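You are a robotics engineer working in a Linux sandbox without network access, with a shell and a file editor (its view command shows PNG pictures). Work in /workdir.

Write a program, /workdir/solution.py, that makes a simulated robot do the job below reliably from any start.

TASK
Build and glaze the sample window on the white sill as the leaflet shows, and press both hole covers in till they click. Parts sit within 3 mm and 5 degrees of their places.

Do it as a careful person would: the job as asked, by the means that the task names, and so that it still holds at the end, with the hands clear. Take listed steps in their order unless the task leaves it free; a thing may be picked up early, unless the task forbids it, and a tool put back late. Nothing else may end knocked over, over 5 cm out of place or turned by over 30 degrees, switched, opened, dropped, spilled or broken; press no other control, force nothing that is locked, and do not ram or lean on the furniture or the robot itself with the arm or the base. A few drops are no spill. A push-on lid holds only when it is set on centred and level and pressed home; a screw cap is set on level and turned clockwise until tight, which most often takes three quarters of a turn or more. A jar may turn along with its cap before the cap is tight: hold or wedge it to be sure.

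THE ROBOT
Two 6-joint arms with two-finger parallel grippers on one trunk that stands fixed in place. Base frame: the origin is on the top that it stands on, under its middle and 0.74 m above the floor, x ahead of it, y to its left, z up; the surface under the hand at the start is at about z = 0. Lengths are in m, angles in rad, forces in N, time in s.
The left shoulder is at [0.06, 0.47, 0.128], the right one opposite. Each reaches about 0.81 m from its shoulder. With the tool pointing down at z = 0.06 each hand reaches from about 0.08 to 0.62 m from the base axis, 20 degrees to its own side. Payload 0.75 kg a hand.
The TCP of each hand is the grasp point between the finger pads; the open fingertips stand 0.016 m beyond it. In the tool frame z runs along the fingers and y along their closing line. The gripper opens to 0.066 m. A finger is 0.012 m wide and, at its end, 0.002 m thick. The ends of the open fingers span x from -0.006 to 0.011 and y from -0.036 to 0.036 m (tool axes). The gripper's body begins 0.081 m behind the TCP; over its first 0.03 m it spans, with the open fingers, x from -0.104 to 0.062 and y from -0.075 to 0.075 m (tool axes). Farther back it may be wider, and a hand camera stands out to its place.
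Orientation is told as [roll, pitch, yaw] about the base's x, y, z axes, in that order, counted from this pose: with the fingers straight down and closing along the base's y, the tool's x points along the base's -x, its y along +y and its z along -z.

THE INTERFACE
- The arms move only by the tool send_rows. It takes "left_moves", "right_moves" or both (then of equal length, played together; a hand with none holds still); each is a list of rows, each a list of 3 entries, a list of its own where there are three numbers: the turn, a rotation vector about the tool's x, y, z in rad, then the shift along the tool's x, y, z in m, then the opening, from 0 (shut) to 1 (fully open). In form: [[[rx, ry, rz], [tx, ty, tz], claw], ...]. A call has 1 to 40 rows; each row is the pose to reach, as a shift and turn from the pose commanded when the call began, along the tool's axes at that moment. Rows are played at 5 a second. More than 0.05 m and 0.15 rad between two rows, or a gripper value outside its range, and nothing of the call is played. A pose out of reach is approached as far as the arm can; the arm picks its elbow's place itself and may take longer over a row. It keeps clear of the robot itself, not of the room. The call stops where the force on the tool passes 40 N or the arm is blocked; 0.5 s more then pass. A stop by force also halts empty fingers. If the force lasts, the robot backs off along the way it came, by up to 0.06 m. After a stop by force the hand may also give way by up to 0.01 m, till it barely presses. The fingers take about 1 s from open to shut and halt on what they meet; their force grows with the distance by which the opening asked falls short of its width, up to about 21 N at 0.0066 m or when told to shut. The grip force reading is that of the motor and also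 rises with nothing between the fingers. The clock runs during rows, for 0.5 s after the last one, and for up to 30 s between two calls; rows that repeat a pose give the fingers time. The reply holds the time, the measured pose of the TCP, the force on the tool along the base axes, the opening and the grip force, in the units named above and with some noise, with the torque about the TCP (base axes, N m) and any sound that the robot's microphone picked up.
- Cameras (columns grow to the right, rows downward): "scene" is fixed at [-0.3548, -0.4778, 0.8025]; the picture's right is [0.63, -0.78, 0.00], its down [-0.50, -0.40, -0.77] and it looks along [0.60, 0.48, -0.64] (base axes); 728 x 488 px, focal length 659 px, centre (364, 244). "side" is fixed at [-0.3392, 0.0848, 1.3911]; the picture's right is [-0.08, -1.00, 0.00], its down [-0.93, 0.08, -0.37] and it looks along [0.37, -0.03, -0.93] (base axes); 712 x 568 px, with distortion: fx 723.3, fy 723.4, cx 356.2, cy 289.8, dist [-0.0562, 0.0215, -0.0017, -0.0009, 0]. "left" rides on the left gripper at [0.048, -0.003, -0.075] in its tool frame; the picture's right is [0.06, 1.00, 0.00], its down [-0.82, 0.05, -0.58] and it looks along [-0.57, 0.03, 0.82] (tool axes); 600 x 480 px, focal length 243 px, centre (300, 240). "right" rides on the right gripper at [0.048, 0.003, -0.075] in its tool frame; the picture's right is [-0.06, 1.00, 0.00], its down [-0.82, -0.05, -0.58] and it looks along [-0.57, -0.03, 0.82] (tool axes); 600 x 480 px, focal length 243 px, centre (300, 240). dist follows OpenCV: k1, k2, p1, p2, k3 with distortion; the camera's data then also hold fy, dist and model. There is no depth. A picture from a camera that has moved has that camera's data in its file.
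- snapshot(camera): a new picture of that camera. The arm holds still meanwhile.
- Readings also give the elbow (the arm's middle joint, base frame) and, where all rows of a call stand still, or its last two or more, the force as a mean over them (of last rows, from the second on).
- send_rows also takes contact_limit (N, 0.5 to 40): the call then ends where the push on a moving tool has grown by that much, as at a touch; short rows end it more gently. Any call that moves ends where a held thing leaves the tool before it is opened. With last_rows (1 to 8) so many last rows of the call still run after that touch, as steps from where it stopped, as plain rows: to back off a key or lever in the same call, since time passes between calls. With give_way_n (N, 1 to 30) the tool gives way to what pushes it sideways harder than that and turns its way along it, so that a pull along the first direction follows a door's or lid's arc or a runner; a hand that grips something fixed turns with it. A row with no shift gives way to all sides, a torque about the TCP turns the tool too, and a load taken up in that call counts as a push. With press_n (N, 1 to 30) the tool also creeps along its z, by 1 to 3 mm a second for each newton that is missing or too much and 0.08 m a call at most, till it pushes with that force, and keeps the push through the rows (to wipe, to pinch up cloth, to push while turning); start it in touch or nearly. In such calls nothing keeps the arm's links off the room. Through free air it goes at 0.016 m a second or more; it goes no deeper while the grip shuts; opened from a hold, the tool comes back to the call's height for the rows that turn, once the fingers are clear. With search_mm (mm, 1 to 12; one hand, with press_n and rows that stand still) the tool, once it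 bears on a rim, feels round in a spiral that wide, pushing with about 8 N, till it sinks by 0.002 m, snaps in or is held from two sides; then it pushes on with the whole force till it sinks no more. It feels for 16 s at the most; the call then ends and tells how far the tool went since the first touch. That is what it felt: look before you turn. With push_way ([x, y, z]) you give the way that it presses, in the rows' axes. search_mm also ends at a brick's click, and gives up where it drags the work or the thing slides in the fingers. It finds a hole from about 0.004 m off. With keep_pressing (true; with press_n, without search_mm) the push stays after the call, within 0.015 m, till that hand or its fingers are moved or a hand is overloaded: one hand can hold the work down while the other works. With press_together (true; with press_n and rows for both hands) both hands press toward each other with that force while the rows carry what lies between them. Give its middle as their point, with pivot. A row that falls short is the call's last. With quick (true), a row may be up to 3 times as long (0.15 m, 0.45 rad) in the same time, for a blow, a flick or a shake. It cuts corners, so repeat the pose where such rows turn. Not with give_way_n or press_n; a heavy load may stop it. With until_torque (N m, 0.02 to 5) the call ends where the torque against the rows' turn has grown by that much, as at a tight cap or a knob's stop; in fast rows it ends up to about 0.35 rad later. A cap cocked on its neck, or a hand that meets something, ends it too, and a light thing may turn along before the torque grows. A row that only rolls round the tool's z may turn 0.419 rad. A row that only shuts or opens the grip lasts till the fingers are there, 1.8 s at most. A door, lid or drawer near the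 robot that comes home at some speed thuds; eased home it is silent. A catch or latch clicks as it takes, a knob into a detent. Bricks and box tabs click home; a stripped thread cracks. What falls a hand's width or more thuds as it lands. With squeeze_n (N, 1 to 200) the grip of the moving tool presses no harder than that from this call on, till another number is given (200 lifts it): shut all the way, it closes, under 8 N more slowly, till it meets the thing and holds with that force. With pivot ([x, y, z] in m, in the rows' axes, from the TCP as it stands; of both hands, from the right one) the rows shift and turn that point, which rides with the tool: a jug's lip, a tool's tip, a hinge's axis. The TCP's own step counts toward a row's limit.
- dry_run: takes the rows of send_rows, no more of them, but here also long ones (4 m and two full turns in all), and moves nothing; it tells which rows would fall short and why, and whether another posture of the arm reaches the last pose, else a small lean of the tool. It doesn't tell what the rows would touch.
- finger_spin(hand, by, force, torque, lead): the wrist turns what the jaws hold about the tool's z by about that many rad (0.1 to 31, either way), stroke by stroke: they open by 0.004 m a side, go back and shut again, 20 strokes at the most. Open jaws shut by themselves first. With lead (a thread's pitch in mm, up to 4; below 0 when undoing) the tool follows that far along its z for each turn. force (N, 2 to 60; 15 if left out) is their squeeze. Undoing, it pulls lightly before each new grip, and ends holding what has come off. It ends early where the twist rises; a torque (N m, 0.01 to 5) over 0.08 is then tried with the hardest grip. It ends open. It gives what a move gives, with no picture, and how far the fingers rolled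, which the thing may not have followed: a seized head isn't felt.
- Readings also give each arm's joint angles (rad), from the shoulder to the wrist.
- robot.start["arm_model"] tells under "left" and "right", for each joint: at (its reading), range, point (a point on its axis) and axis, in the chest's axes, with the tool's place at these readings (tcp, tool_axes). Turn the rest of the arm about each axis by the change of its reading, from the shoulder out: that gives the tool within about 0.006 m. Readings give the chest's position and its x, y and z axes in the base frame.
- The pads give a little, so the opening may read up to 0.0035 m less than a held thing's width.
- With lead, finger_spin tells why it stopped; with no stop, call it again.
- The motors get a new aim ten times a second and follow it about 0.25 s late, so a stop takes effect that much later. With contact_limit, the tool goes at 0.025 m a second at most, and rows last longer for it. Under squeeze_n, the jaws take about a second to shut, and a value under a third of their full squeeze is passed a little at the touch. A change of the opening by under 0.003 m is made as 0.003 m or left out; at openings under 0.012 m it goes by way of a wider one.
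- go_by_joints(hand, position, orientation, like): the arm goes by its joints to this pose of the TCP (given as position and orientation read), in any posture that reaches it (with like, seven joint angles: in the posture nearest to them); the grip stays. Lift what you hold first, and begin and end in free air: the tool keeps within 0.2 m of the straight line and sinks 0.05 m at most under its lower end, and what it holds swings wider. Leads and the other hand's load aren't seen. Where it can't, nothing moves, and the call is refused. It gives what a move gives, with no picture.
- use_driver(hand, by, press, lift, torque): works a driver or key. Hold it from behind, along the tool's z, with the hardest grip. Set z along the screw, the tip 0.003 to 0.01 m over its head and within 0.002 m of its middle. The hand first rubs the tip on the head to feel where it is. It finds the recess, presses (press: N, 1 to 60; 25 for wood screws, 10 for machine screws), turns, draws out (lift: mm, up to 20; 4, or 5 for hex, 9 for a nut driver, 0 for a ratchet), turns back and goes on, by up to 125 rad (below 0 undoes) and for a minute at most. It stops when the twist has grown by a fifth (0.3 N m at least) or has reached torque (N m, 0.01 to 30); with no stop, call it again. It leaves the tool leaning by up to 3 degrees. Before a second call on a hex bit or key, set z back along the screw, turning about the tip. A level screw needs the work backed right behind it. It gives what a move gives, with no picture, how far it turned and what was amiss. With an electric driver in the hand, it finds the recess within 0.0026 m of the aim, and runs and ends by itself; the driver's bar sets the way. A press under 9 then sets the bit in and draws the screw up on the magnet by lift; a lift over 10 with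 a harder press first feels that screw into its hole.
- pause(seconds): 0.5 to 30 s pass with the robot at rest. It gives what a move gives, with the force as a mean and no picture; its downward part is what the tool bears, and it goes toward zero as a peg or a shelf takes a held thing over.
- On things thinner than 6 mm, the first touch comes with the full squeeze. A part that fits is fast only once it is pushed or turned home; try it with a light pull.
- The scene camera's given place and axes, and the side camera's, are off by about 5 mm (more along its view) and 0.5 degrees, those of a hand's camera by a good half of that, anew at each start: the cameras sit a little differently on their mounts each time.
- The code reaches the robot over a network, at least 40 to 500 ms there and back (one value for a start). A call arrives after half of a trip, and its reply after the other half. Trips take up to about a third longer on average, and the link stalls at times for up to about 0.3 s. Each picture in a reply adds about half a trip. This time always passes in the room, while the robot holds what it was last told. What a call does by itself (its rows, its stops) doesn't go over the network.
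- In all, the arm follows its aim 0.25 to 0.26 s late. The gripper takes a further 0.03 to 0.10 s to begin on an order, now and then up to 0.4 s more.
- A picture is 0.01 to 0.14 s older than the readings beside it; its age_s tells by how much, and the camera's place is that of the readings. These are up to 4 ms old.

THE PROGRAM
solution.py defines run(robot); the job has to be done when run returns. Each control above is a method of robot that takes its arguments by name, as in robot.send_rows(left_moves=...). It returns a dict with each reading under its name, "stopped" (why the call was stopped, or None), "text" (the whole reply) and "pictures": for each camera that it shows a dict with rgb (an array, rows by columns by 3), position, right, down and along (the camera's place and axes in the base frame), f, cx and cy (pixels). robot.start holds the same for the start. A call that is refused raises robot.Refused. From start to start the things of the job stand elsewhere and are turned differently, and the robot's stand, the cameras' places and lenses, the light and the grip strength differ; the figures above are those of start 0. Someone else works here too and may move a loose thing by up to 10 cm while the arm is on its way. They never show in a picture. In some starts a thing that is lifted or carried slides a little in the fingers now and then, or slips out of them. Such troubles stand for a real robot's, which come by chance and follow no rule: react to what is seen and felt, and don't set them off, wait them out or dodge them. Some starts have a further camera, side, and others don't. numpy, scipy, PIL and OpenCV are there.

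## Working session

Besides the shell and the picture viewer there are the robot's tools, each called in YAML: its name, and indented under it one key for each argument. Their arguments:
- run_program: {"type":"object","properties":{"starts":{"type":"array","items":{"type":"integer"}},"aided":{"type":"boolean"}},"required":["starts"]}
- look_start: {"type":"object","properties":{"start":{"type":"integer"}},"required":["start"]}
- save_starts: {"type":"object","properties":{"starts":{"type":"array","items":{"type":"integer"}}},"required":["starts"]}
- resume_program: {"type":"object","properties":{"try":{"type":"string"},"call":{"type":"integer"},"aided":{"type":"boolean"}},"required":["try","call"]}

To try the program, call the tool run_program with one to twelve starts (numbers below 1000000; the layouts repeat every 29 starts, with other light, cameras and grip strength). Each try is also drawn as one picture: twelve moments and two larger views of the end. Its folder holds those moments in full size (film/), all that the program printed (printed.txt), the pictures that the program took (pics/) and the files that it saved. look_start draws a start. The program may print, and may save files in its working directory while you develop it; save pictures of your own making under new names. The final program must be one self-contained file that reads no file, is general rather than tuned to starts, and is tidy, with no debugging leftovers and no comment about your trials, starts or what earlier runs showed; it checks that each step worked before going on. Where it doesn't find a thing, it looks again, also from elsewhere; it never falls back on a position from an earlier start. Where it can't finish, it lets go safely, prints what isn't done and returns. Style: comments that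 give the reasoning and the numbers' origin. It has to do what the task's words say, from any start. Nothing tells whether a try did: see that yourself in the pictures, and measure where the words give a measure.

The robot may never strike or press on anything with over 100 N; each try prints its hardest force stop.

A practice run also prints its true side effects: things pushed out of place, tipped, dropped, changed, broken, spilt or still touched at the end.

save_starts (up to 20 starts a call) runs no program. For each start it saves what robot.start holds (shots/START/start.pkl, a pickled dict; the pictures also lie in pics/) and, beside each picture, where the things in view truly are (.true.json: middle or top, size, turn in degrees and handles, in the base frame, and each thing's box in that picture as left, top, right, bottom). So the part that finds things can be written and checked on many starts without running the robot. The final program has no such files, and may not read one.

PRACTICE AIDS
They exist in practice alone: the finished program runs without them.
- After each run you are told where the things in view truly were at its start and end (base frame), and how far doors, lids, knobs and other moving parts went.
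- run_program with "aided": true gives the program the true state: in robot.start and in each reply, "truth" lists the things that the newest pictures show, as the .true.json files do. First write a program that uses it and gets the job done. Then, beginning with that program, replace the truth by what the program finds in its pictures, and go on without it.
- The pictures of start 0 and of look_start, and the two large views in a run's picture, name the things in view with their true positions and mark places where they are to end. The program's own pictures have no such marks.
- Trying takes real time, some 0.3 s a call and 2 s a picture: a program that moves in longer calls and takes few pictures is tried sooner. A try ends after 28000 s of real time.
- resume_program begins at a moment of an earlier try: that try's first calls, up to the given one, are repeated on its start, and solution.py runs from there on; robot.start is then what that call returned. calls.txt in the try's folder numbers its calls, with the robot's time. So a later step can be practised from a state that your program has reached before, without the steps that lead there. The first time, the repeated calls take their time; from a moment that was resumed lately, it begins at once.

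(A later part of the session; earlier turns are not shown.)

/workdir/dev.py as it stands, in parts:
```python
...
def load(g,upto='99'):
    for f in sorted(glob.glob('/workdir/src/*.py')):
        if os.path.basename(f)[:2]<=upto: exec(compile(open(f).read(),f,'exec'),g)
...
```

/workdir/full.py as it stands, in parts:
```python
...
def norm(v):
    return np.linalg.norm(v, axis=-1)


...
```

run_program:
  starts: [2105,2106,2107,2108,2109,2110,2112,2113,2114,2115,2116,2132]

```text
start 2105: the program ran to its end; ended at 915 s after 581 calls; force stops 0; side effects: none; picture: runs/057_start2105/film.png
truly, at the start (base frame, m): frame spigot middle [0.39, -0.245, 0.023], turned -98.0 degrees; white window stile middle [0.022, -0.176, 0.052], turned -13.0 degrees; frame spigot middle [0.311, -0.179, 0.023], turned 70.0 degrees; white window mullion middle [-0.006, -0.319, 0.052], turned 115.0 degrees; frame spigot middle [0.379, -0.204, 0.023], turned 2.0 degrees; white window stile middle [0.352, -0.354, 0.052], turned 97.0 degrees; blue setting block middle [0.441, 0.355, 0.009], turned -137.0 degrees; blue setting block middle [0.542, 0.328, 0.009], turned -86.0 degrees; blue setting block middle [0.273, 0.332, 0.009], turned 152.0 degrees; blue setting block middle [0.271, 0.45, 0.009], turned 7.0 degrees; green tinted pane middle [0.321, 0.415, 0.055], turned -90.0 degrees; blue tinted pane middle [0.381, 0.415, 0.055], turned -90.0 degrees; white head rail middle [0.145, 0.17, 0.019], turned -76.0 degrees; black hole cover middle [0.143, -0.093, 0.008], turned -84.0 degrees; black hole cover middle [0.533, -0.302, 0.008], turned -19.0 degrees; leaflet middle [0.533, 0.064, 0.133], turned -101.0 degrees
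truly, at the end (base frame, m): frame spigot middle [0.291, -0.108, 0.043], turned -90.0 degrees; white window stile middle [0.291, 0.243, 0.092], turned -90.0 degrees; frame spigot middle [0.291, 0.248, 0.043], turned -90.0 degrees; white window mullion middle [0.291, 0.07, 0.092], turned -90.0 degrees; frame spigot middle [0.291, 0.07, 0.043], turned -90.0 degrees; white window stile middle [0.291, -0.104, 0.092], turned 90.0 degrees; blue setting block middle [0.291, 0.122, 0.044], turned 91.0 degrees; blue setting block middle [0.291, -0.057, 0.044], turned -90.0 degrees; blue setting block middle [0.291, 0.018, 0.044], turned 89.0 degrees; blue setting block middle [0.291, 0.196, 0.044], turned 90.0 degrees; green tinted pane middle [0.291, 0.158, 0.092], turned 90.0 degrees; blue tinted pane middle [0.291, -0.021, 0.092], turned -90.0 degrees; white head rail middle [0.291, 0.069, 0.148], turned 90.0 degrees; black hole cover middle [0.29, 0.247, 0.167], turned -45.0 degrees; black hole cover middle [0.292, -0.109, 0.167], turned 93.0 degrees
The window is built and both covers have clicked.

start 2106: the program ran to its end; ended at 934 s after 560 calls; force stops 0; side effects: none; picture: runs/057_start2106/film.png
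truly, at the start (base frame, m): frame spigot middle [0.276, -0.305, 0.023], turned 53.0 degrees; white window stile middle [0.187, -0.108, 0.052], turned -131.0 degrees; frame spigot middle [0.052, -0.338, 0.023], turned 164.0 degrees; white window mullion middle [0.363, -0.37, 0.052], turned -31.0 degrees; frame spigot middle [0.094, -0.299, 0.023], turned -109.0 degrees; white window stile middle [0.384, -0.099, 0.052], turned 69.0 degrees; blue setting block middle [0.078, 0.299, 0.009], turned 180.0 degrees; blue setting block middle [0.523, 0.312, 0.009], turned -50.0 degrees; blue setting block middle [0.456, 0.315, 0.009], turned -63.0 degrees; blue setting block middle [0.388, 0.223, 0.009], turned 5.0 degrees; green tinted pane middle [0.321, 0.415, 0.055], turned -90.0 degrees; blue tinted pane middle [0.381, 0.415, 0.055], turned -90.0 degrees; white head rail middle [0.138, 0.122, 0.019], turned -89.0 degrees; black hole cover middle [0.371, -0.212, 0.008], turned 114.0 degrees; black hole cover middle [-0.015, -0.131, 0.008], turned 98.0 degrees; leaflet middle [0.565, 0.041, 0.133], turned -89.0 degrees
truly, at the end (base frame, m): frame spigot middle [0.291, 0.07, 0.043], turned 90.0 degrees; white window stile middle [0.291, -0.104, 0.092], turned 90.0 degrees; frame spigot middle [0.291, -0.108, 0.043], turned -90.0 degrees; white window mullion middle [0.291, 0.069, 0.092], turned -90.0 degrees; frame spigot middle [0.291, 0.248, 0.043], turned 90.0 degrees; white window stile middle [0.292, 0.243, 0.092], turned -90.0 degrees; blue setting block middle [0.291, 0.018, 0.044], turned 89.0 degrees; blue setting block middle [0.291, 0.122, 0.044], turned 90.0 degrees; blue setting block middle [0.291, 0.196, 0.044], turned 90.0 degrees; blue setting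 block middle [0.291, -0.056, 0.044], turned -90.0 degrees; green tinted pane middle [0.291, 0.159, 0.092], turned -90.0 degrees; blue tinted pane middle [0.291, -0.019, 0.092], turned 90.0 degrees; white head rail middle [0.291, 0.07, 0.148], turned -90.0 degrees; black hole cover middle [0.291, -0.108, 0.167], turned -148.0 degrees; black hole cover middle [0.292, 0.248, 0.167], turned 31.0 degrees
The window is built and both covers have clicked.

start 2107: the program ran to its end; ended at 961 s after 551 calls; force stops 0; side effects: none; picture: runs/057_start2107/film.png
truly, at the start (base frame, m): frame spigot middle [0.34, -0.293, 0.023], turned 11.0 degrees; white window stile middle [0.4, -0.122, 0.052], turned 15.0 degrees; frame spigot middle [0.263, -0.324, 0.023], turned -106.0 degrees; white window mullion middle [0.049, -0.336, 0.052], turned -18.0 degrees; frame spigot middle [0.243, -0.173, 0.023], turned -85.0 degrees; white window stile middle [0.405, -0.302, 0.052], turned -72.0 degrees; blue setting block middle [0.428, 0.333, 0.009], turned 18.0 degrees; blue setting block middle [0.054, 0.087, 0.009], turned 169.0 degrees; blue setting block middle [0.096, -0.024, 0.009], turned 142.0 degrees; blue setting block middle [0.222, 0.142, 0.009], turned -75.0 degrees; green tinted pane middle [0.321, 0.415, 0.055], turned -90.0 degrees; blue tinted pane middle [0.381, 0.415, 0.055], turned -90.0 degrees; white head rail middle [0.168, 0.042, 0.019], turned -89.0 degrees; black hole cover middle [0.42, -0.233, 0.008], turned -18.0 degrees; black hole cover middle [-0.045, -0.127, 0.008], turned 82.0 degrees; leaflet middle [0.561, 0.117, 0.133], turned -92.0 degrees
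truly, at the end (base frame, m): frame spigot middle [0.291, 0.07, 0.043], turned 90.0 degrees; white window stile middle [0.291, 0.244, 0.092], turned -90.0 degrees; frame spigot middle [0.291, -0.108, 0.043], turned -90.0 degrees; white window mullion middle [0.291, 0.07, 0.092], turned 90.0 degrees; frame spigot middle [0.291, 0.248, 0.043], turned 90.0 degrees; white window stile middle [0.291, -0.103, 0.092], turned 90.0 degrees; blue setting block middle [0.291, 0.196, 0.044], turned -90.0 degrees; blue setting block middle [0.291, 0.018, 0.044], turned 90.0 degrees; blue setting block middle [0.291, -0.056, 0.044], turned 90.0 degrees; blue setting block middle [0.291, 0.122, 0.044], turned -90.0 degrees; green tinted pane middle [0.292, 0.161, 0.092], turned -90.0 degrees; blue tinted pane middle [0.291, -0.018, 0.092], turned 90.0 degrees; white head rail middle [0.291, 0.071, 0.148], turned 90.0 degrees; black hole cover middle [0.291, -0.107, 0.167], turned 4.0 degrees; black hole cover middle [0.291, 0.249, 0.167], turned 30.0 degrees
left stile: the stile is not where it was
The window is built and both covers have clicked.

start 2108: the program ran to its end; ended at 776 s after 521 calls; force stops 0; side effects: none; picture: runs/057_start2108/film.png
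truly, at the start (base frame, m): frame spigot middle [0.361, -0.272, 0.023], turned 17.0 degrees; white window stile middle [0.174, -0.222, 0.052], turned -174.0 degrees; frame spigot middle [0.088, -0.068, 0.023], turned -38.0 degrees; white window mullion middle [0.442, -0.383, 0.052], turned 16.0 degrees; frame spigot middle [0.563, -0.375, 0.023], turned -1.0 degrees; white window stile middle [0.225, -0.498, 0.052], turned 43.0 degrees; blue setting block middle [0.162, 0.268, 0.009], turned 39.0 degrees; blue setting block middle [0.036, 0.21, 0.009], turned 179.0 degrees; blue setting block middle [0.587, 0.38, 0.009], turned -88.0 degrees; blue setting block middle [0.111, 0.12, 0.009], turned -131.0 degrees; green tinted pane middle [0.371, 0.365, 0.055], turned -90.0 degrees; blue tinted pane middle [0.431, 0.365, 0.055], turned -90.0 degrees; white head rail middle [0.46, -0.107, 0.019], turned 89.0 degrees; black hole cover middle [0.236, -0.01, 0.008], turned -158.0 degrees; black hole cover middle [0.245, -0.369, 0.008], turned -10.0 degrees; leaflet middle [0.604, -0.002, 0.133], turned -91.0 degrees
truly, at the end (base frame, m): frame spigot middle [0.341, 0.02, 0.043], turned 90.0 degrees; white window stile middle [0.342, 0.194, 0.092], turned -90.0 degrees; frame spigot middle [0.341, 0.198, 0.043], turned -90.0 degrees; white window mullion middle [0.341, 0.02, 0.092], turned -90.0 degrees; white window stile middle [0.342, -0.153, 0.092], turned 90.0 degrees; blue setting block middle [0.341, 0.072, 0.044], turned -89.0 degrees; blue setting block middle [0.341, -0.032, 0.044], turned -90.0 degrees; blue setting block middle [0.341, 0.146, 0.044], turned -90.0 degrees; blue setting block middle [0.341, -0.106, 0.044], turned -90.0 degrees; green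 tinted pane middle [0.341, 0.109, 0.092], turned 90.0 degrees; blue tinted pane middle [0.341, -0.069, 0.092], turned -90.0 degrees; white head rail middle [0.341, 0.021, 0.148], turned 90.0 degrees; black hole cover middle [0.341, 0.199, 0.167], turned -172.0 degrees; black hole cover middle [0.341, -0.157, 0.167], turned 39.0 degrees
The window is built and both covers have clicked.

start 2109: the program ran to its end; ended at 861 s after 677 calls; force stops 0; side effects: none; picture: runs/057_start2109/film.png
truly, at the start (base frame, m): frame spigot middle [0.448, -0.386, 0.023], turned 134.0 degrees; white window stile middle [0.375, -0.235, 0.052], turned -178.0 degrees; frame spigot middle [0.479, -0.272, 0.023], turned 67.0 degrees; white window mullion middle [0.429, -0.482, 0.052], turned -76.0 degrees; frame spigot middle [0.347, -0.362, 0.023], turned 3.0 degrees; white window stile middle [0.185, -0.192, 0.052], turned -127.0 degrees; blue setting block middle [0.266, 0.182, 0.009], turned 91.0 degrees; blue setting block middle [0.18, 0.383, 0.009], turned -49.0 degrees; blue setting block middle [0.431, -0.039, 0.009], turned 36.0 degrees; blue setting block middle [0.279, 0.335, 0.009], turned -69.0 degrees; green tinted pane middle [0.371, 0.365, 0.055], turned -90.0 degrees; blue tinted pane middle [0.431, 0.365, 0.055], turned -90.0 degrees; white head rail middle [0.153, 0.049, 0.019], turned 82.0 degrees; black hole cover middle [0.435, -0.255, 0.008], turned 100.0 degrees; black hole cover middle [0.176, -0.375, 0.008], turned -175.0 degrees; leaflet middle [0.574, 0.067, 0.133], turned -86.0 degrees
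truly, at the end (base frame, m): frame spigot middle [0.341, -0.158, 0.043], turned 90.0 degrees; white window stile middle [0.341, -0.154, 0.092], turned 90.0 degrees; white window mullion middle [0.341, 0.02, 0.092], turned 90.0 degrees; frame spigot middle [0.341, 0.02, 0.043], turned 90.0 degrees; white window stile middle [0.341, 0.193, 0.092], turned -90.0 degrees; blue setting block middle [0.341, -0.032, 0.044], turned 90.0 degrees; blue setting block middle [0.342, 0.146, 0.044], turned -90.0 degrees; blue setting block middle [0.341, -0.106, 0.044], turned 90.0 degrees; blue setting block middle [0.341, 0.072, 0.044], turned -90.0 degrees; green tinted pane middle [0.342, 0.109, 0.092], turned -90.0 degrees; blue tinted pane middle [0.342, -0.07, 0.092], turned -90.0 degrees; white head rail middle [0.341, 0.019, 0.148], turned -90.0 degrees; black hole cover middle [0.341, 0.197, 0.167], turned -146.0 degrees; black hole cover middle [0.341, -0.159, 0.167], turned -52.0 degrees
setting block 4: the setting block is not where it was
The window is built and both covers have clicked.

start 2110: the program ran to its end; ended at 973 s after 694 calls; force stops 0; side effects: none; picture: runs/057_start2110/film.png
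truly, at the start (base frame, m): frame spigot middle [0.097, -0.279, 0.023], turned -109.0 degrees; white window stile middle [0.258, -0.434, 0.052], turned 164.0 degrees; frame spigot middle [-0.01, -0.338, 0.023], turned -47.0 degrees; white window mullion middle [0.125, -0.219, 0.052], turned 29.0 degrees; frame spigot middle [0.417, -0.525, 0.023], turned -57.0 degrees; white window stile middle [0.294, -0.344, 0.052], turned -24.0 degrees; blue setting block middle [0.223, 0.099, 0.009], turned 140.0 degrees; blue setting block middle [0.158, 0.373, 0.009], turned 72.0 degrees; blue setting block middle [0.382, 0.151, 0.009], turned 57.0 degrees; blue setting block middle [0.4, -0.047, 0.009], turned -37.0 degrees; green tinted pane middle [0.321, 0.315, 0.055], turned -90.0 degrees; blue tinted pane middle [0.381, 0.315, 0.055], turned -90.0 degrees; white head rail middle [0.144, 0.045, 0.019], turned -99.0 degrees; black hole cover middle [0.395, -0.126, 0.008], turned -115.0 degrees; black hole cover middle [0.202, -0.449, 0.008], turned -9.0 degrees; leaflet middle [0.546, -0.069, 0.133], turned -87.0 degrees
truly, at the end (base frame, m): frame spigot middle [0.291, 0.148, 0.043], turned 90.0 degrees; white window stile middle [0.291, -0.204, 0.092], turned 90.0 degrees; frame spigot middle [0.291, -0.03, 0.043], turned 89.0 degrees; white window mullion middle [0.291, -0.031, 0.092], turned 89.0 degrees; frame spigot middle [0.291, -0.208, 0.043], turned 90.0 degrees; white window stile middle [0.291, 0.144, 0.092], turned -90.0 degrees; blue setting block middle [0.291, -0.082, 0.044], turned -90.0 degrees; blue setting block middle [0.292, 0.096, 0.044], turned -90.0 degrees; blue setting block middle [0.291, 0.022, 0.044], turned 91.0 degrees; blue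 setting block middle [0.291, -0.156, 0.044], turned -90.0 degrees; green tinted pane middle [0.291, 0.059, 0.092], turned -90.0 degrees; blue tinted pane middle [0.29, -0.12, 0.092], turned -90.0 degrees; white head rail middle [0.291, -0.03, 0.148], turned 90.0 degrees; black hole cover middle [0.292, 0.148, 0.167], turned 101.0 degrees; black hole cover middle [0.291, -0.208, 0.167], turned -3.0 degrees
left spigot: stopped in row 7 (right hand): the held thing left the tool; the commanded pose is now the measured one
setting block 2: the setting block is not where it was
blue pane: the blue pane does not sit right
The window is built and both covers have clicked.

start 2112: the program ran to its end; ended at 1057 s after 572 calls; force stops 0; side effects: none; picture: runs/057_start2112/film.png
truly, at the start (base frame, m): frame spigot middle [0.105, 0.002, 0.023], turned -153.0 degrees; white window stile middle [0.434, -0.326, 0.052], turned -118.0 degrees; frame spigot middle [0.399, -0.08, 0.023], turned 4.0 degrees; white window mullion middle [0.395, 0.099, 0.052], turned 70.0 degrees; frame spigot middle [0.051, -0.297, 0.023], turned -148.0 degrees; white window stile middle [0.277, -0.24, 0.052], turned 111.0 degrees; blue setting block middle [0.223, 0.13, 0.009], turned 41.0 degrees; blue setting block middle [0.522, 0.364, 0.009], turned 171.0 degrees; blue setting block middle [0.261, 0.429, 0.009], turned 121.0 degrees; blue setting block middle [0.403, 0.187, 0.009], turned -11.0 degrees; green tinted pane middle [0.321, 0.415, 0.055], turned -90.0 degrees; blue tinted pane middle [0.381, 0.415, 0.055], turned -90.0 degrees; white head rail middle [0.171, 0.087, 0.019], turned -90.0 degrees; black hole cover middle [0.108, -0.074, 0.008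], turned -124.0 degrees; black hole cover middle [0.342, -0.32, 0.008], turned 169.0 degrees; leaflet middle [0.558, 0.042, 0.133], turned -92.0 degrees
truly, at the end (base frame, m): frame spigot middle [0.291, 0.248, 0.043], turned -90.0 degrees; white window stile middle [0.291, -0.104, 0.092], turned 90.0 degrees; white window mullion middle [0.292, 0.07, 0.092], turned 90.0 degrees; frame spigot middle [0.291, -0.108, 0.043], turned 90.0 degrees; white window stile middle [0.292, 0.243, 0.092], turned -90.0 degrees; blue setting block middle [0.291, -0.056, 0.044], turned 90.0 degrees; blue setting block middle [0.291, 0.121, 0.044], turned 90.0 degrees; blue setting block middle [0.291, 0.196, 0.044], turned 90.0 degrees; blue setting block middle [0.291, 0.018, 0.044], turned 90.0 degrees; green tinted pane middle [0.292, 0.16, 0.092], turned 90.0 degrees; blue tinted pane middle [0.29, -0.018, 0.092], turned -90.0 degrees; white head rail middle [0.292, 0.07, 0.148], turned 90.0 degrees; black hole cover middle [0.292, 0.248, 0.167], turned -152.0 degrees; black hole cover middle [0.291, -0.108, 0.167], turned -36.0 degrees
right spigot: stopped in row 5 (right hand): the held thing left the tool; the commanded pose is now the measured one
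The window is built and both covers have clicked.

start 2113: the program ran to its end; ended at 989 s after 887 calls; force stops 0; side effects: none; picture: runs/057_start2113/film.png
truly, at the start (base frame, m): frame spigot middle [0.262, -0.167, 0.023], turned -173.0 degrees; white window stile middle [0.519, -0.396, 0.052], turned -53.0 degrees; frame spigot middle [0.396, -0.556, 0.023], turned -117.0 degrees; white window mullion middle [0.569, -0.313, 0.052], turned 52.0 degrees; frame spigot middle [0.152, -0.376, 0.023], turned -158.0 degrees; white window stile middle [0.53, -0.477, 0.052], turned -96.0 degrees; blue setting block middle [0.432, 0.021, 0.009], turned 126.0 degrees; blue setting block middle [0.293, 0.261, 0.009], turned -153.0 degrees; blue setting block middle [0.173, 0.279, 0.009], turned -43.0 degrees; blue setting block middle [0.114, 0.338, 0.009], turned -137.0 degrees; green tinted pane middle [0.371, 0.315, 0.055], turned -90.0 degrees; blue tinted pane middle [0.431, 0.315, 0.055], turned -90.0 degrees; white head rail middle [0.198, -0.006, 0.019], turned -91.0 degrees; black hole cover middle [0.408, -0.337, 0.008], turned 76.0 degrees; black hole cover middle [0.269, -0.42, 0.008], turned -92.0 degrees; leaflet middle [0.593, -0.027, 0.133], turned -97.0 degrees
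truly, at the end (base frame, m): frame spigot middle [0.341, 0.148, 0.043], turned -90.0 degrees; white window stile middle [0.342, 0.144, 0.092], turned -90.0 degrees; frame spigot middle [0.341, -0.03, 0.043], turned -90.0 degrees; white window mullion middle [0.341, -0.03, 0.092], turned 90.0 degrees; frame spigot middle [0.341, -0.208, 0.043], turned 90.0 degrees; white window stile middle [0.342, -0.204, 0.092], turned 90.0 degrees; blue setting block middle [0.341, -0.156, 0.044], turned 90.0 degrees; blue setting block middle [0.341, -0.082, 0.044], turned -90.0 degrees; blue setting block middle [0.341, 0.022, 0.044], turned -90.0 degrees; blue setting block middle [0.341, 0.096, 0.044], turned -90.0 degrees; green tinted pane middle [0.341, 0.06, 0.092], turned -90.0 degrees; blue tinted pane middle [0.342, -0.12, 0.092], turned -90.0 degrees; white head rail middle [0.341, -0.03, 0.148], turned -90.0 degrees; black hole cover middle [0.341, 0.148, 0.167], turned 166.0 degrees; black hole cover middle [0.342, -0.208, 0.167], turned -40.0 degrees
The window is built and both covers have clicked.

start 2114: the program ran to its end; ended at 994 s after 618 calls; force stops 0; side effects: none; picture: runs/057_start2114/film.png
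truly, at the start (base frame, m): frame spigot middle [0.376, -0.307, 0.023], turned 104.0 degrees; white window stile middle [0.437, -0.011, 0.052], turned 127.0 degrees; frame spigot middle [0.065, -0.203, 0.023], turned -176.0 degrees; white window mullion middle [0.435, 0.06, 0.052], turned -118.0 degrees; frame spigot middle [0.219, -0.105, 0.023], turned -3.0 degrees; white window stile middle [0.466, -0.307, 0.052], turned 149.0 degrees; blue setting block middle [0.261, 0.412, 0.009], turned -6.0 degrees; blue setting block middle [0.074, 0.054, 0.009], turned -79.0 degrees; blue setting block middle [0.502, 0.253, 0.009], turned 92.0 degrees; blue setting block middle [0.429, 0.204, 0.009], turned 165.0 degrees; green tinted pane middle [0.371, 0.365, 0.055], turned -90.0 degrees; blue tinted pane middle [0.431, 0.365, 0.055], turned -90.0 degrees; white head rail middle [0.235, 0.151, 0.019], turned 75.0 degrees; black hole cover middle [0.241, -0.461, 0.008], turned -40.0 degrees; black hole cover middle [0.027, -0.33, 0.008], turned -93.0 degrees; leaflet middle [0.601, -0.049, 0.133], turned -88.0 degrees
truly, at the end (base frame, m): frame spigot middle [0.341, -0.158, 0.043], turned -90.0 degrees; white window stile middle [0.341, 0.194, 0.092], turned -90.0 degrees; frame spigot middle [0.341, 0.02, 0.043], turned 89.0 degrees; white window mullion middle [0.341, 0.02, 0.092], turned -91.0 degrees; frame spigot middle [0.341, 0.198, 0.043], turned -90.0 degrees; white window stile middle [0.341, -0.154, 0.092], turned 91.0 degrees; blue setting block middle [0.341, 0.146, 0.044], turned 90.0 degrees; blue setting block middle [0.34, -0.106, 0.044], turned 90.0 degrees; blue setting block middle [0.342, 0.071, 0.044], turned -90.0 degrees; blue setting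 block middle [0.341, -0.033, 0.044], turned 90.0 degrees; green tinted pane middle [0.342, 0.109, 0.092], turned -90.0 degrees; blue tinted pane middle [0.341, -0.069, 0.092], turned 91.0 degrees; white head rail middle [0.341, 0.02, 0.148], turned -90.0 degrees; black hole cover middle [0.341, -0.158, 0.167], turned 56.0 degrees; black hole cover middle [0.341, 0.198, 0.167], turned -18.0 degrees
right hole cover: the hole cover is not where it was
The window is built and both covers have clicked.

start 2115: the program ran to its end; ended at 780 s after 587 calls; force stops 0; side effects: none; picture: runs/057_start2115/film.png
truly, at the start (base frame, m): frame spigot middle [0.368, -0.265, 0.023], turned 179.0 degrees; white window stile middle [0.059, -0.108, 0.052], turned -51.0 degrees; frame spigot middle [0.018, -0.265, 0.023], turned -24.0 degrees; white window mullion middle [0.342, -0.03, 0.052], turned -156.0 degrees; frame spigot middle [0.278, -0.337, 0.023], turned -76.0 degrees; white window stile middle [0.226, -0.249, 0.052], turned -74.0 degrees; blue setting block middle [0.209, 0.34, 0.009], turned 93.0 degrees; blue setting block middle [0.178, 0.186, 0.009], turned -77.0 degrees; blue setting block middle [0.105, 0.293, 0.009], turned -133.0 degrees; blue setting block middle [0.355, 0.07, 0.009], turned 49.0 degrees; green tinted pane middle [0.271, 0.415, 0.055], turned -90.0 degrees; blue tinted pane middle [0.331, 0.415, 0.055], turned -90.0 degrees; white head rail middle [0.122, 0.07, 0.019], turned -90.0 degrees; black hole cover middle [0.173, -0.181, 0.008], turned -84.0 degrees; black hole cover middle [0.252, -0.427, 0.008], turned 177.0 degrees; leaflet middle [0.502, 0.011, 0.133], turned -89.0 degrees
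truly, at the end (base frame, m): frame spigot middle [0.241, 0.07, 0.043], turned -90.0 degrees; white window stile middle [0.242, 0.244, 0.092], turned -90.0 degrees; frame spigot middle [0.241, 0.248, 0.043], turned 90.0 degrees; white window mullion middle [0.242, 0.07, 0.092], turned -90.0 degrees; frame spigot middle [0.241, -0.108, 0.043], turned -90.0 degrees; white window stile middle [0.242, -0.104, 0.092], turned 90.0 degrees; blue setting block middle [0.242, 0.195, 0.044], turned -90.0 degrees; blue setting block middle [0.241, 0.018, 0.044], turned -90.0 degrees; blue setting block middle [0.242, 0.122, 0.044], turned -90.0 degrees; blue setting block middle [0.241, -0.057, 0.044], turned 90.0 degrees; green tinted pane middle [0.242, 0.16, 0.092], turned -90.0 degrees; blue tinted pane middle [0.242, -0.02, 0.092], turned 90.0 degrees; white head rail middle [0.242, 0.07, 0.148], turned -90.0 degrees; black hole cover middle [0.242, 0.248, 0.167], turned -85.0 degrees; black hole cover middle [0.242, -0.108, 0.167], turned -140.0 degrees
The window is built and both covers have clicked.

start 2116: the program ran to its end; ended at 885 s after 579 calls; force stops 0; side effects: none; picture: runs/057_start2116/film.png
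truly, at the start (base frame, m): frame spigot middle [0.073, 0.125, 0.023], turned 4.0 degrees; white window stile middle [0.403, -0.093, 0.052], turned 170.0 degrees; frame spigot middle [0.227, -0.1, 0.023], turned -28.0 degrees; white window mullion middle [0.401, -0.186, 0.052], turned 50.0 degrees; frame spigot middle [0.258, -0.179, 0.023], turned 114.0 degrees; white window stile middle [0.362, -0.254, 0.052], turned -39.0 degrees; blue setting block middle [0.217, 0.422, 0.009], turned 131.0 degrees; blue setting block middle [0.437, 0.275, 0.009], turned 67.0 degrees; blue setting block middle [0.207, 0.325, 0.009], turned -118.0 degrees; blue setting block middle [0.424, 0.203, 0.009], turned 134.0 degrees; green tinted pane middle [0.321, 0.415, 0.055], turned -90.0 degrees; blue tinted pane middle [0.381, 0.415, 0.055], turned -90.0 degrees; white head rail middle [0.159, 0.038, 0.019], turned -85.0 degrees; black hole cover middle [0.094, -0.234, 0.008], turned -152.0 degrees; black hole cover middle [0.079, -0.352, 0.008], turned -58.0 degrees; leaflet middle [0.567, 0.059, 0.133], turned -91.0 degrees
truly, at the end (base frame, m): frame spigot middle [0.291, 0.248, 0.043], turned 90.0 degrees; white window stile middle [0.291, 0.244, 0.092], turned -90.0 degrees; frame spigot middle [0.291, 0.07, 0.043], turned 90.0 degrees; white window mullion middle [0.291, 0.07, 0.092], turned -90.0 degrees; frame spigot middle [0.291, -0.108, 0.043], turned 90.0 degrees; white window stile middle [0.291, -0.104, 0.092], turned 90.0 degrees; blue setting block middle [0.291, 0.196, 0.044], turned -90.0 degrees; blue setting block middle [0.291, 0.018, 0.044], turned -90.0 degrees; blue setting block middle [0.291, 0.122, 0.044], turned 90.0 degrees; blue setting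 block middle [0.291, -0.056, 0.044], turned 90.0 degrees; green tinted pane middle [0.292, 0.159, 0.092], turned -90.0 degrees; blue tinted pane middle [0.291, -0.02, 0.092], turned 90.0 degrees; white head rail middle [0.291, 0.07, 0.148], turned 90.0 degrees; black hole cover middle [0.291, 0.248, 0.167], turned -79.0 degrees; black hole cover middle [0.292, -0.108, 0.167], turned 177.0 degrees
The window is built and both covers have clicked.

start 2132: the program ran to its end; ended at 782 s after 535 calls; force stops 0; side effects: none; picture: runs/057_start2132/film.png
truly, at the start (base frame, m): frame spigot middle [0.456, -0.217, 0.023], turned -176.0 degrees; white window stile middle [0.418, 0.08, 0.052], turned -116.0 degrees; frame spigot middle [0.399, -0.331, 0.023], turned -17.0 degrees; white window mullion middle [0.019, -0.249, 0.052], turned 0.0 degrees; frame spigot middle [0.147, -0.342, 0.023], turned 99.0 degrees; white window stile middle [0.286, -0.32, 0.052], turned 46.0 degrees; blue setting block middle [0.423, 0.236, 0.009], turned -124.0 degrees; blue setting block middle [0.263, 0.013, 0.009], turned -126.0 degrees; blue setting block middle [0.245, 0.198, 0.009], turned 143.0 degrees; blue setting block middle [0.234, 0.366, 0.009], turned -50.0 degrees; green tinted pane middle [0.371, 0.365, 0.055], turned -90.0 degrees; blue tinted pane middle [0.431, 0.365, 0.055], turned -90.0 degrees; white head rail middle [0.126, 0.094, 0.019], turned -79.0 degrees; black hole cover middle [0.414, -0.109, 0.008], turned 90.0 degrees; black hole cover middle [0.465, -0.304, 0.008], turned 19.0 degrees; leaflet middle [0.564, 0.054, 0.133], turned -90.0 degrees
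truly, at the end (base frame, m): frame spigot middle [0.341, 0.198, 0.043], turned -90.0 degrees; white window stile middle [0.342, 0.194, 0.092], turned -90.0 degrees; frame spigot middle [0.341, 0.02, 0.043], turned -90.0 degrees; white window mullion middle [0.342, 0.02, 0.092], turned -90.0 degrees; frame spigot middle [0.341, -0.158, 0.043], turned -90.0 degrees; white window stile middle [0.341, -0.154, 0.092], turned 90.0 degrees; blue setting block middle [0.342, 0.071, 0.044], turned 90.0 degrees; blue setting block middle [0.341, -0.106, 0.044], turned -90.0 degrees; blue setting block middle [0.341, -0.032, 0.044], turned 90.0 degrees; blue setting block middle [0.341, 0.145, 0.044], turned 90.0 degrees; green tinted pane middle [0.342, 0.11, 0.092], turned -90.0 degrees; blue tinted pane middle [0.342, -0.069, 0.092], turned -90.0 degrees; white head rail middle [0.342, 0.021, 0.148], turned -90.0 degrees; black hole cover middle [0.342, 0.199, 0.167], turned 103.0 degrees; black hole cover middle [0.341, -0.157, 0.167], turned 104.0 degrees
The window is built and both covers have clicked.
```

```bash
cd /workdir && cat mk7.py | head -40; cat mk6.py | head -30; head -5 runs/057_start2108/calls.txt; ls runs/057_start2108/pics | wc -l
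```

```text
import json,glob,cv2,numpy as np,sys
run,k=sys.argv[1],int(sys.argv[2]); t=[]
for f in sorted(glob.glob('/workdir/runs/%s/pics/*.png'%run))[-k:]:
    im=cv2.imread(f)[110:290,210:390]; im=np.ascontiguousarray((255*(im/255.)**.7).astype(np.uint8)); cv2.putText(im,f.split('/')[-1][:5],(3,14),0,.5,(0,255,255),1); t.append(im)
while len(t)%10: t.append(t[0]*0)
cv2.imwrite('v/a.png',np.vstack([np.hstack(t[i:i+10]) for i in range(0,len(t),10)]))
import json,glob,cv2,numpy as np,sys
run,a,b=sys.argv[1],int(sys.argv[2]),int(sys.argv[3]); t=[]
for f in sorted(glob.glob('/workdir/runs/%s/pics/*.png'%run)):
    n=int(f.split('/')[-1][:3])
    if a<=n<=b:
        im=cv2.resize(cv2.imread(f)[:400],(300,200),interpolation=cv2.INTER_AREA); cv2.putText(im,f.split('/')[-1][:5],(3,14),0,.5,(0,255,255),1); t.append(im)
t=t[:30]
while len(t)%6: t.append(t[0]*0)
cv2.imwrite('v/a.png',np.vstack([np.hstack(t[i:i+6]) for i in range(0,len(t),6)]))
1 3.0 s send_rows
2 4.4 s send_rows
3 4.5 s snapshot
4 8.4 s send_rows
5 8.5 s snapshot
330
```

```bash
cd /workdir && cat > hid.py <<'EOF'
import json,glob,cv2,numpy as np,sys
rows=[]
for a in sys.argv[1:]:
    run,x,y,z=a.split(','); p=np.array([float(x),float(y),float(z)]); t=[]
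    for f in sorted(glob.glob('/workdir/runs/%s/pics/*.png'%run)):
        if 'scene' in f or 'side' in f: continue
        d=json.load(open(f[:-4]+'.json')); v=p-np.array(d['position']); w=v@d['along']
        if w<0.03 or np.linalg.norm(v)>0.25: continue
        u=np.array([v@d['right'],v@d['down']])/w*d['f']+[d['cx'],d['cy']]
        if not(40<u[0]<560 and 40<u[1]<330): continue
        r=int(0.04*d['f']/w); im=cv2.copyMakeBorder(cv2.imread(f),200,200,200,200,0); c=(u+200).astype(int); r=min(r,190)
        im=cv2.resize(im[c[1]-r:c[1]+r,c[0]-r:c[0]+r],(130,130),interpolation=cv2.INTER_AREA); cv2.putText(im,f.split('/')[-1][:5],(3,14),0,.45,(0,255,255),1); t.append(im)
    t=[t[i] for i in np.linspace(0,len(t)-1,24).round().astype(int)]
    rows+=[np.hstack(t[:12]),np.hstack(t[12:]),np.zeros((8,1560,3),np.uint8)]
cv2.imwrite('v/a.png',np.vstack(rows))
EOF
python hid.py 057_start2108,0.341,-0.158,0.05 057_start2109,0.341,0.198,0.05 057_start2112,0.291,0.07,0.05
```

```text
(no output)
```

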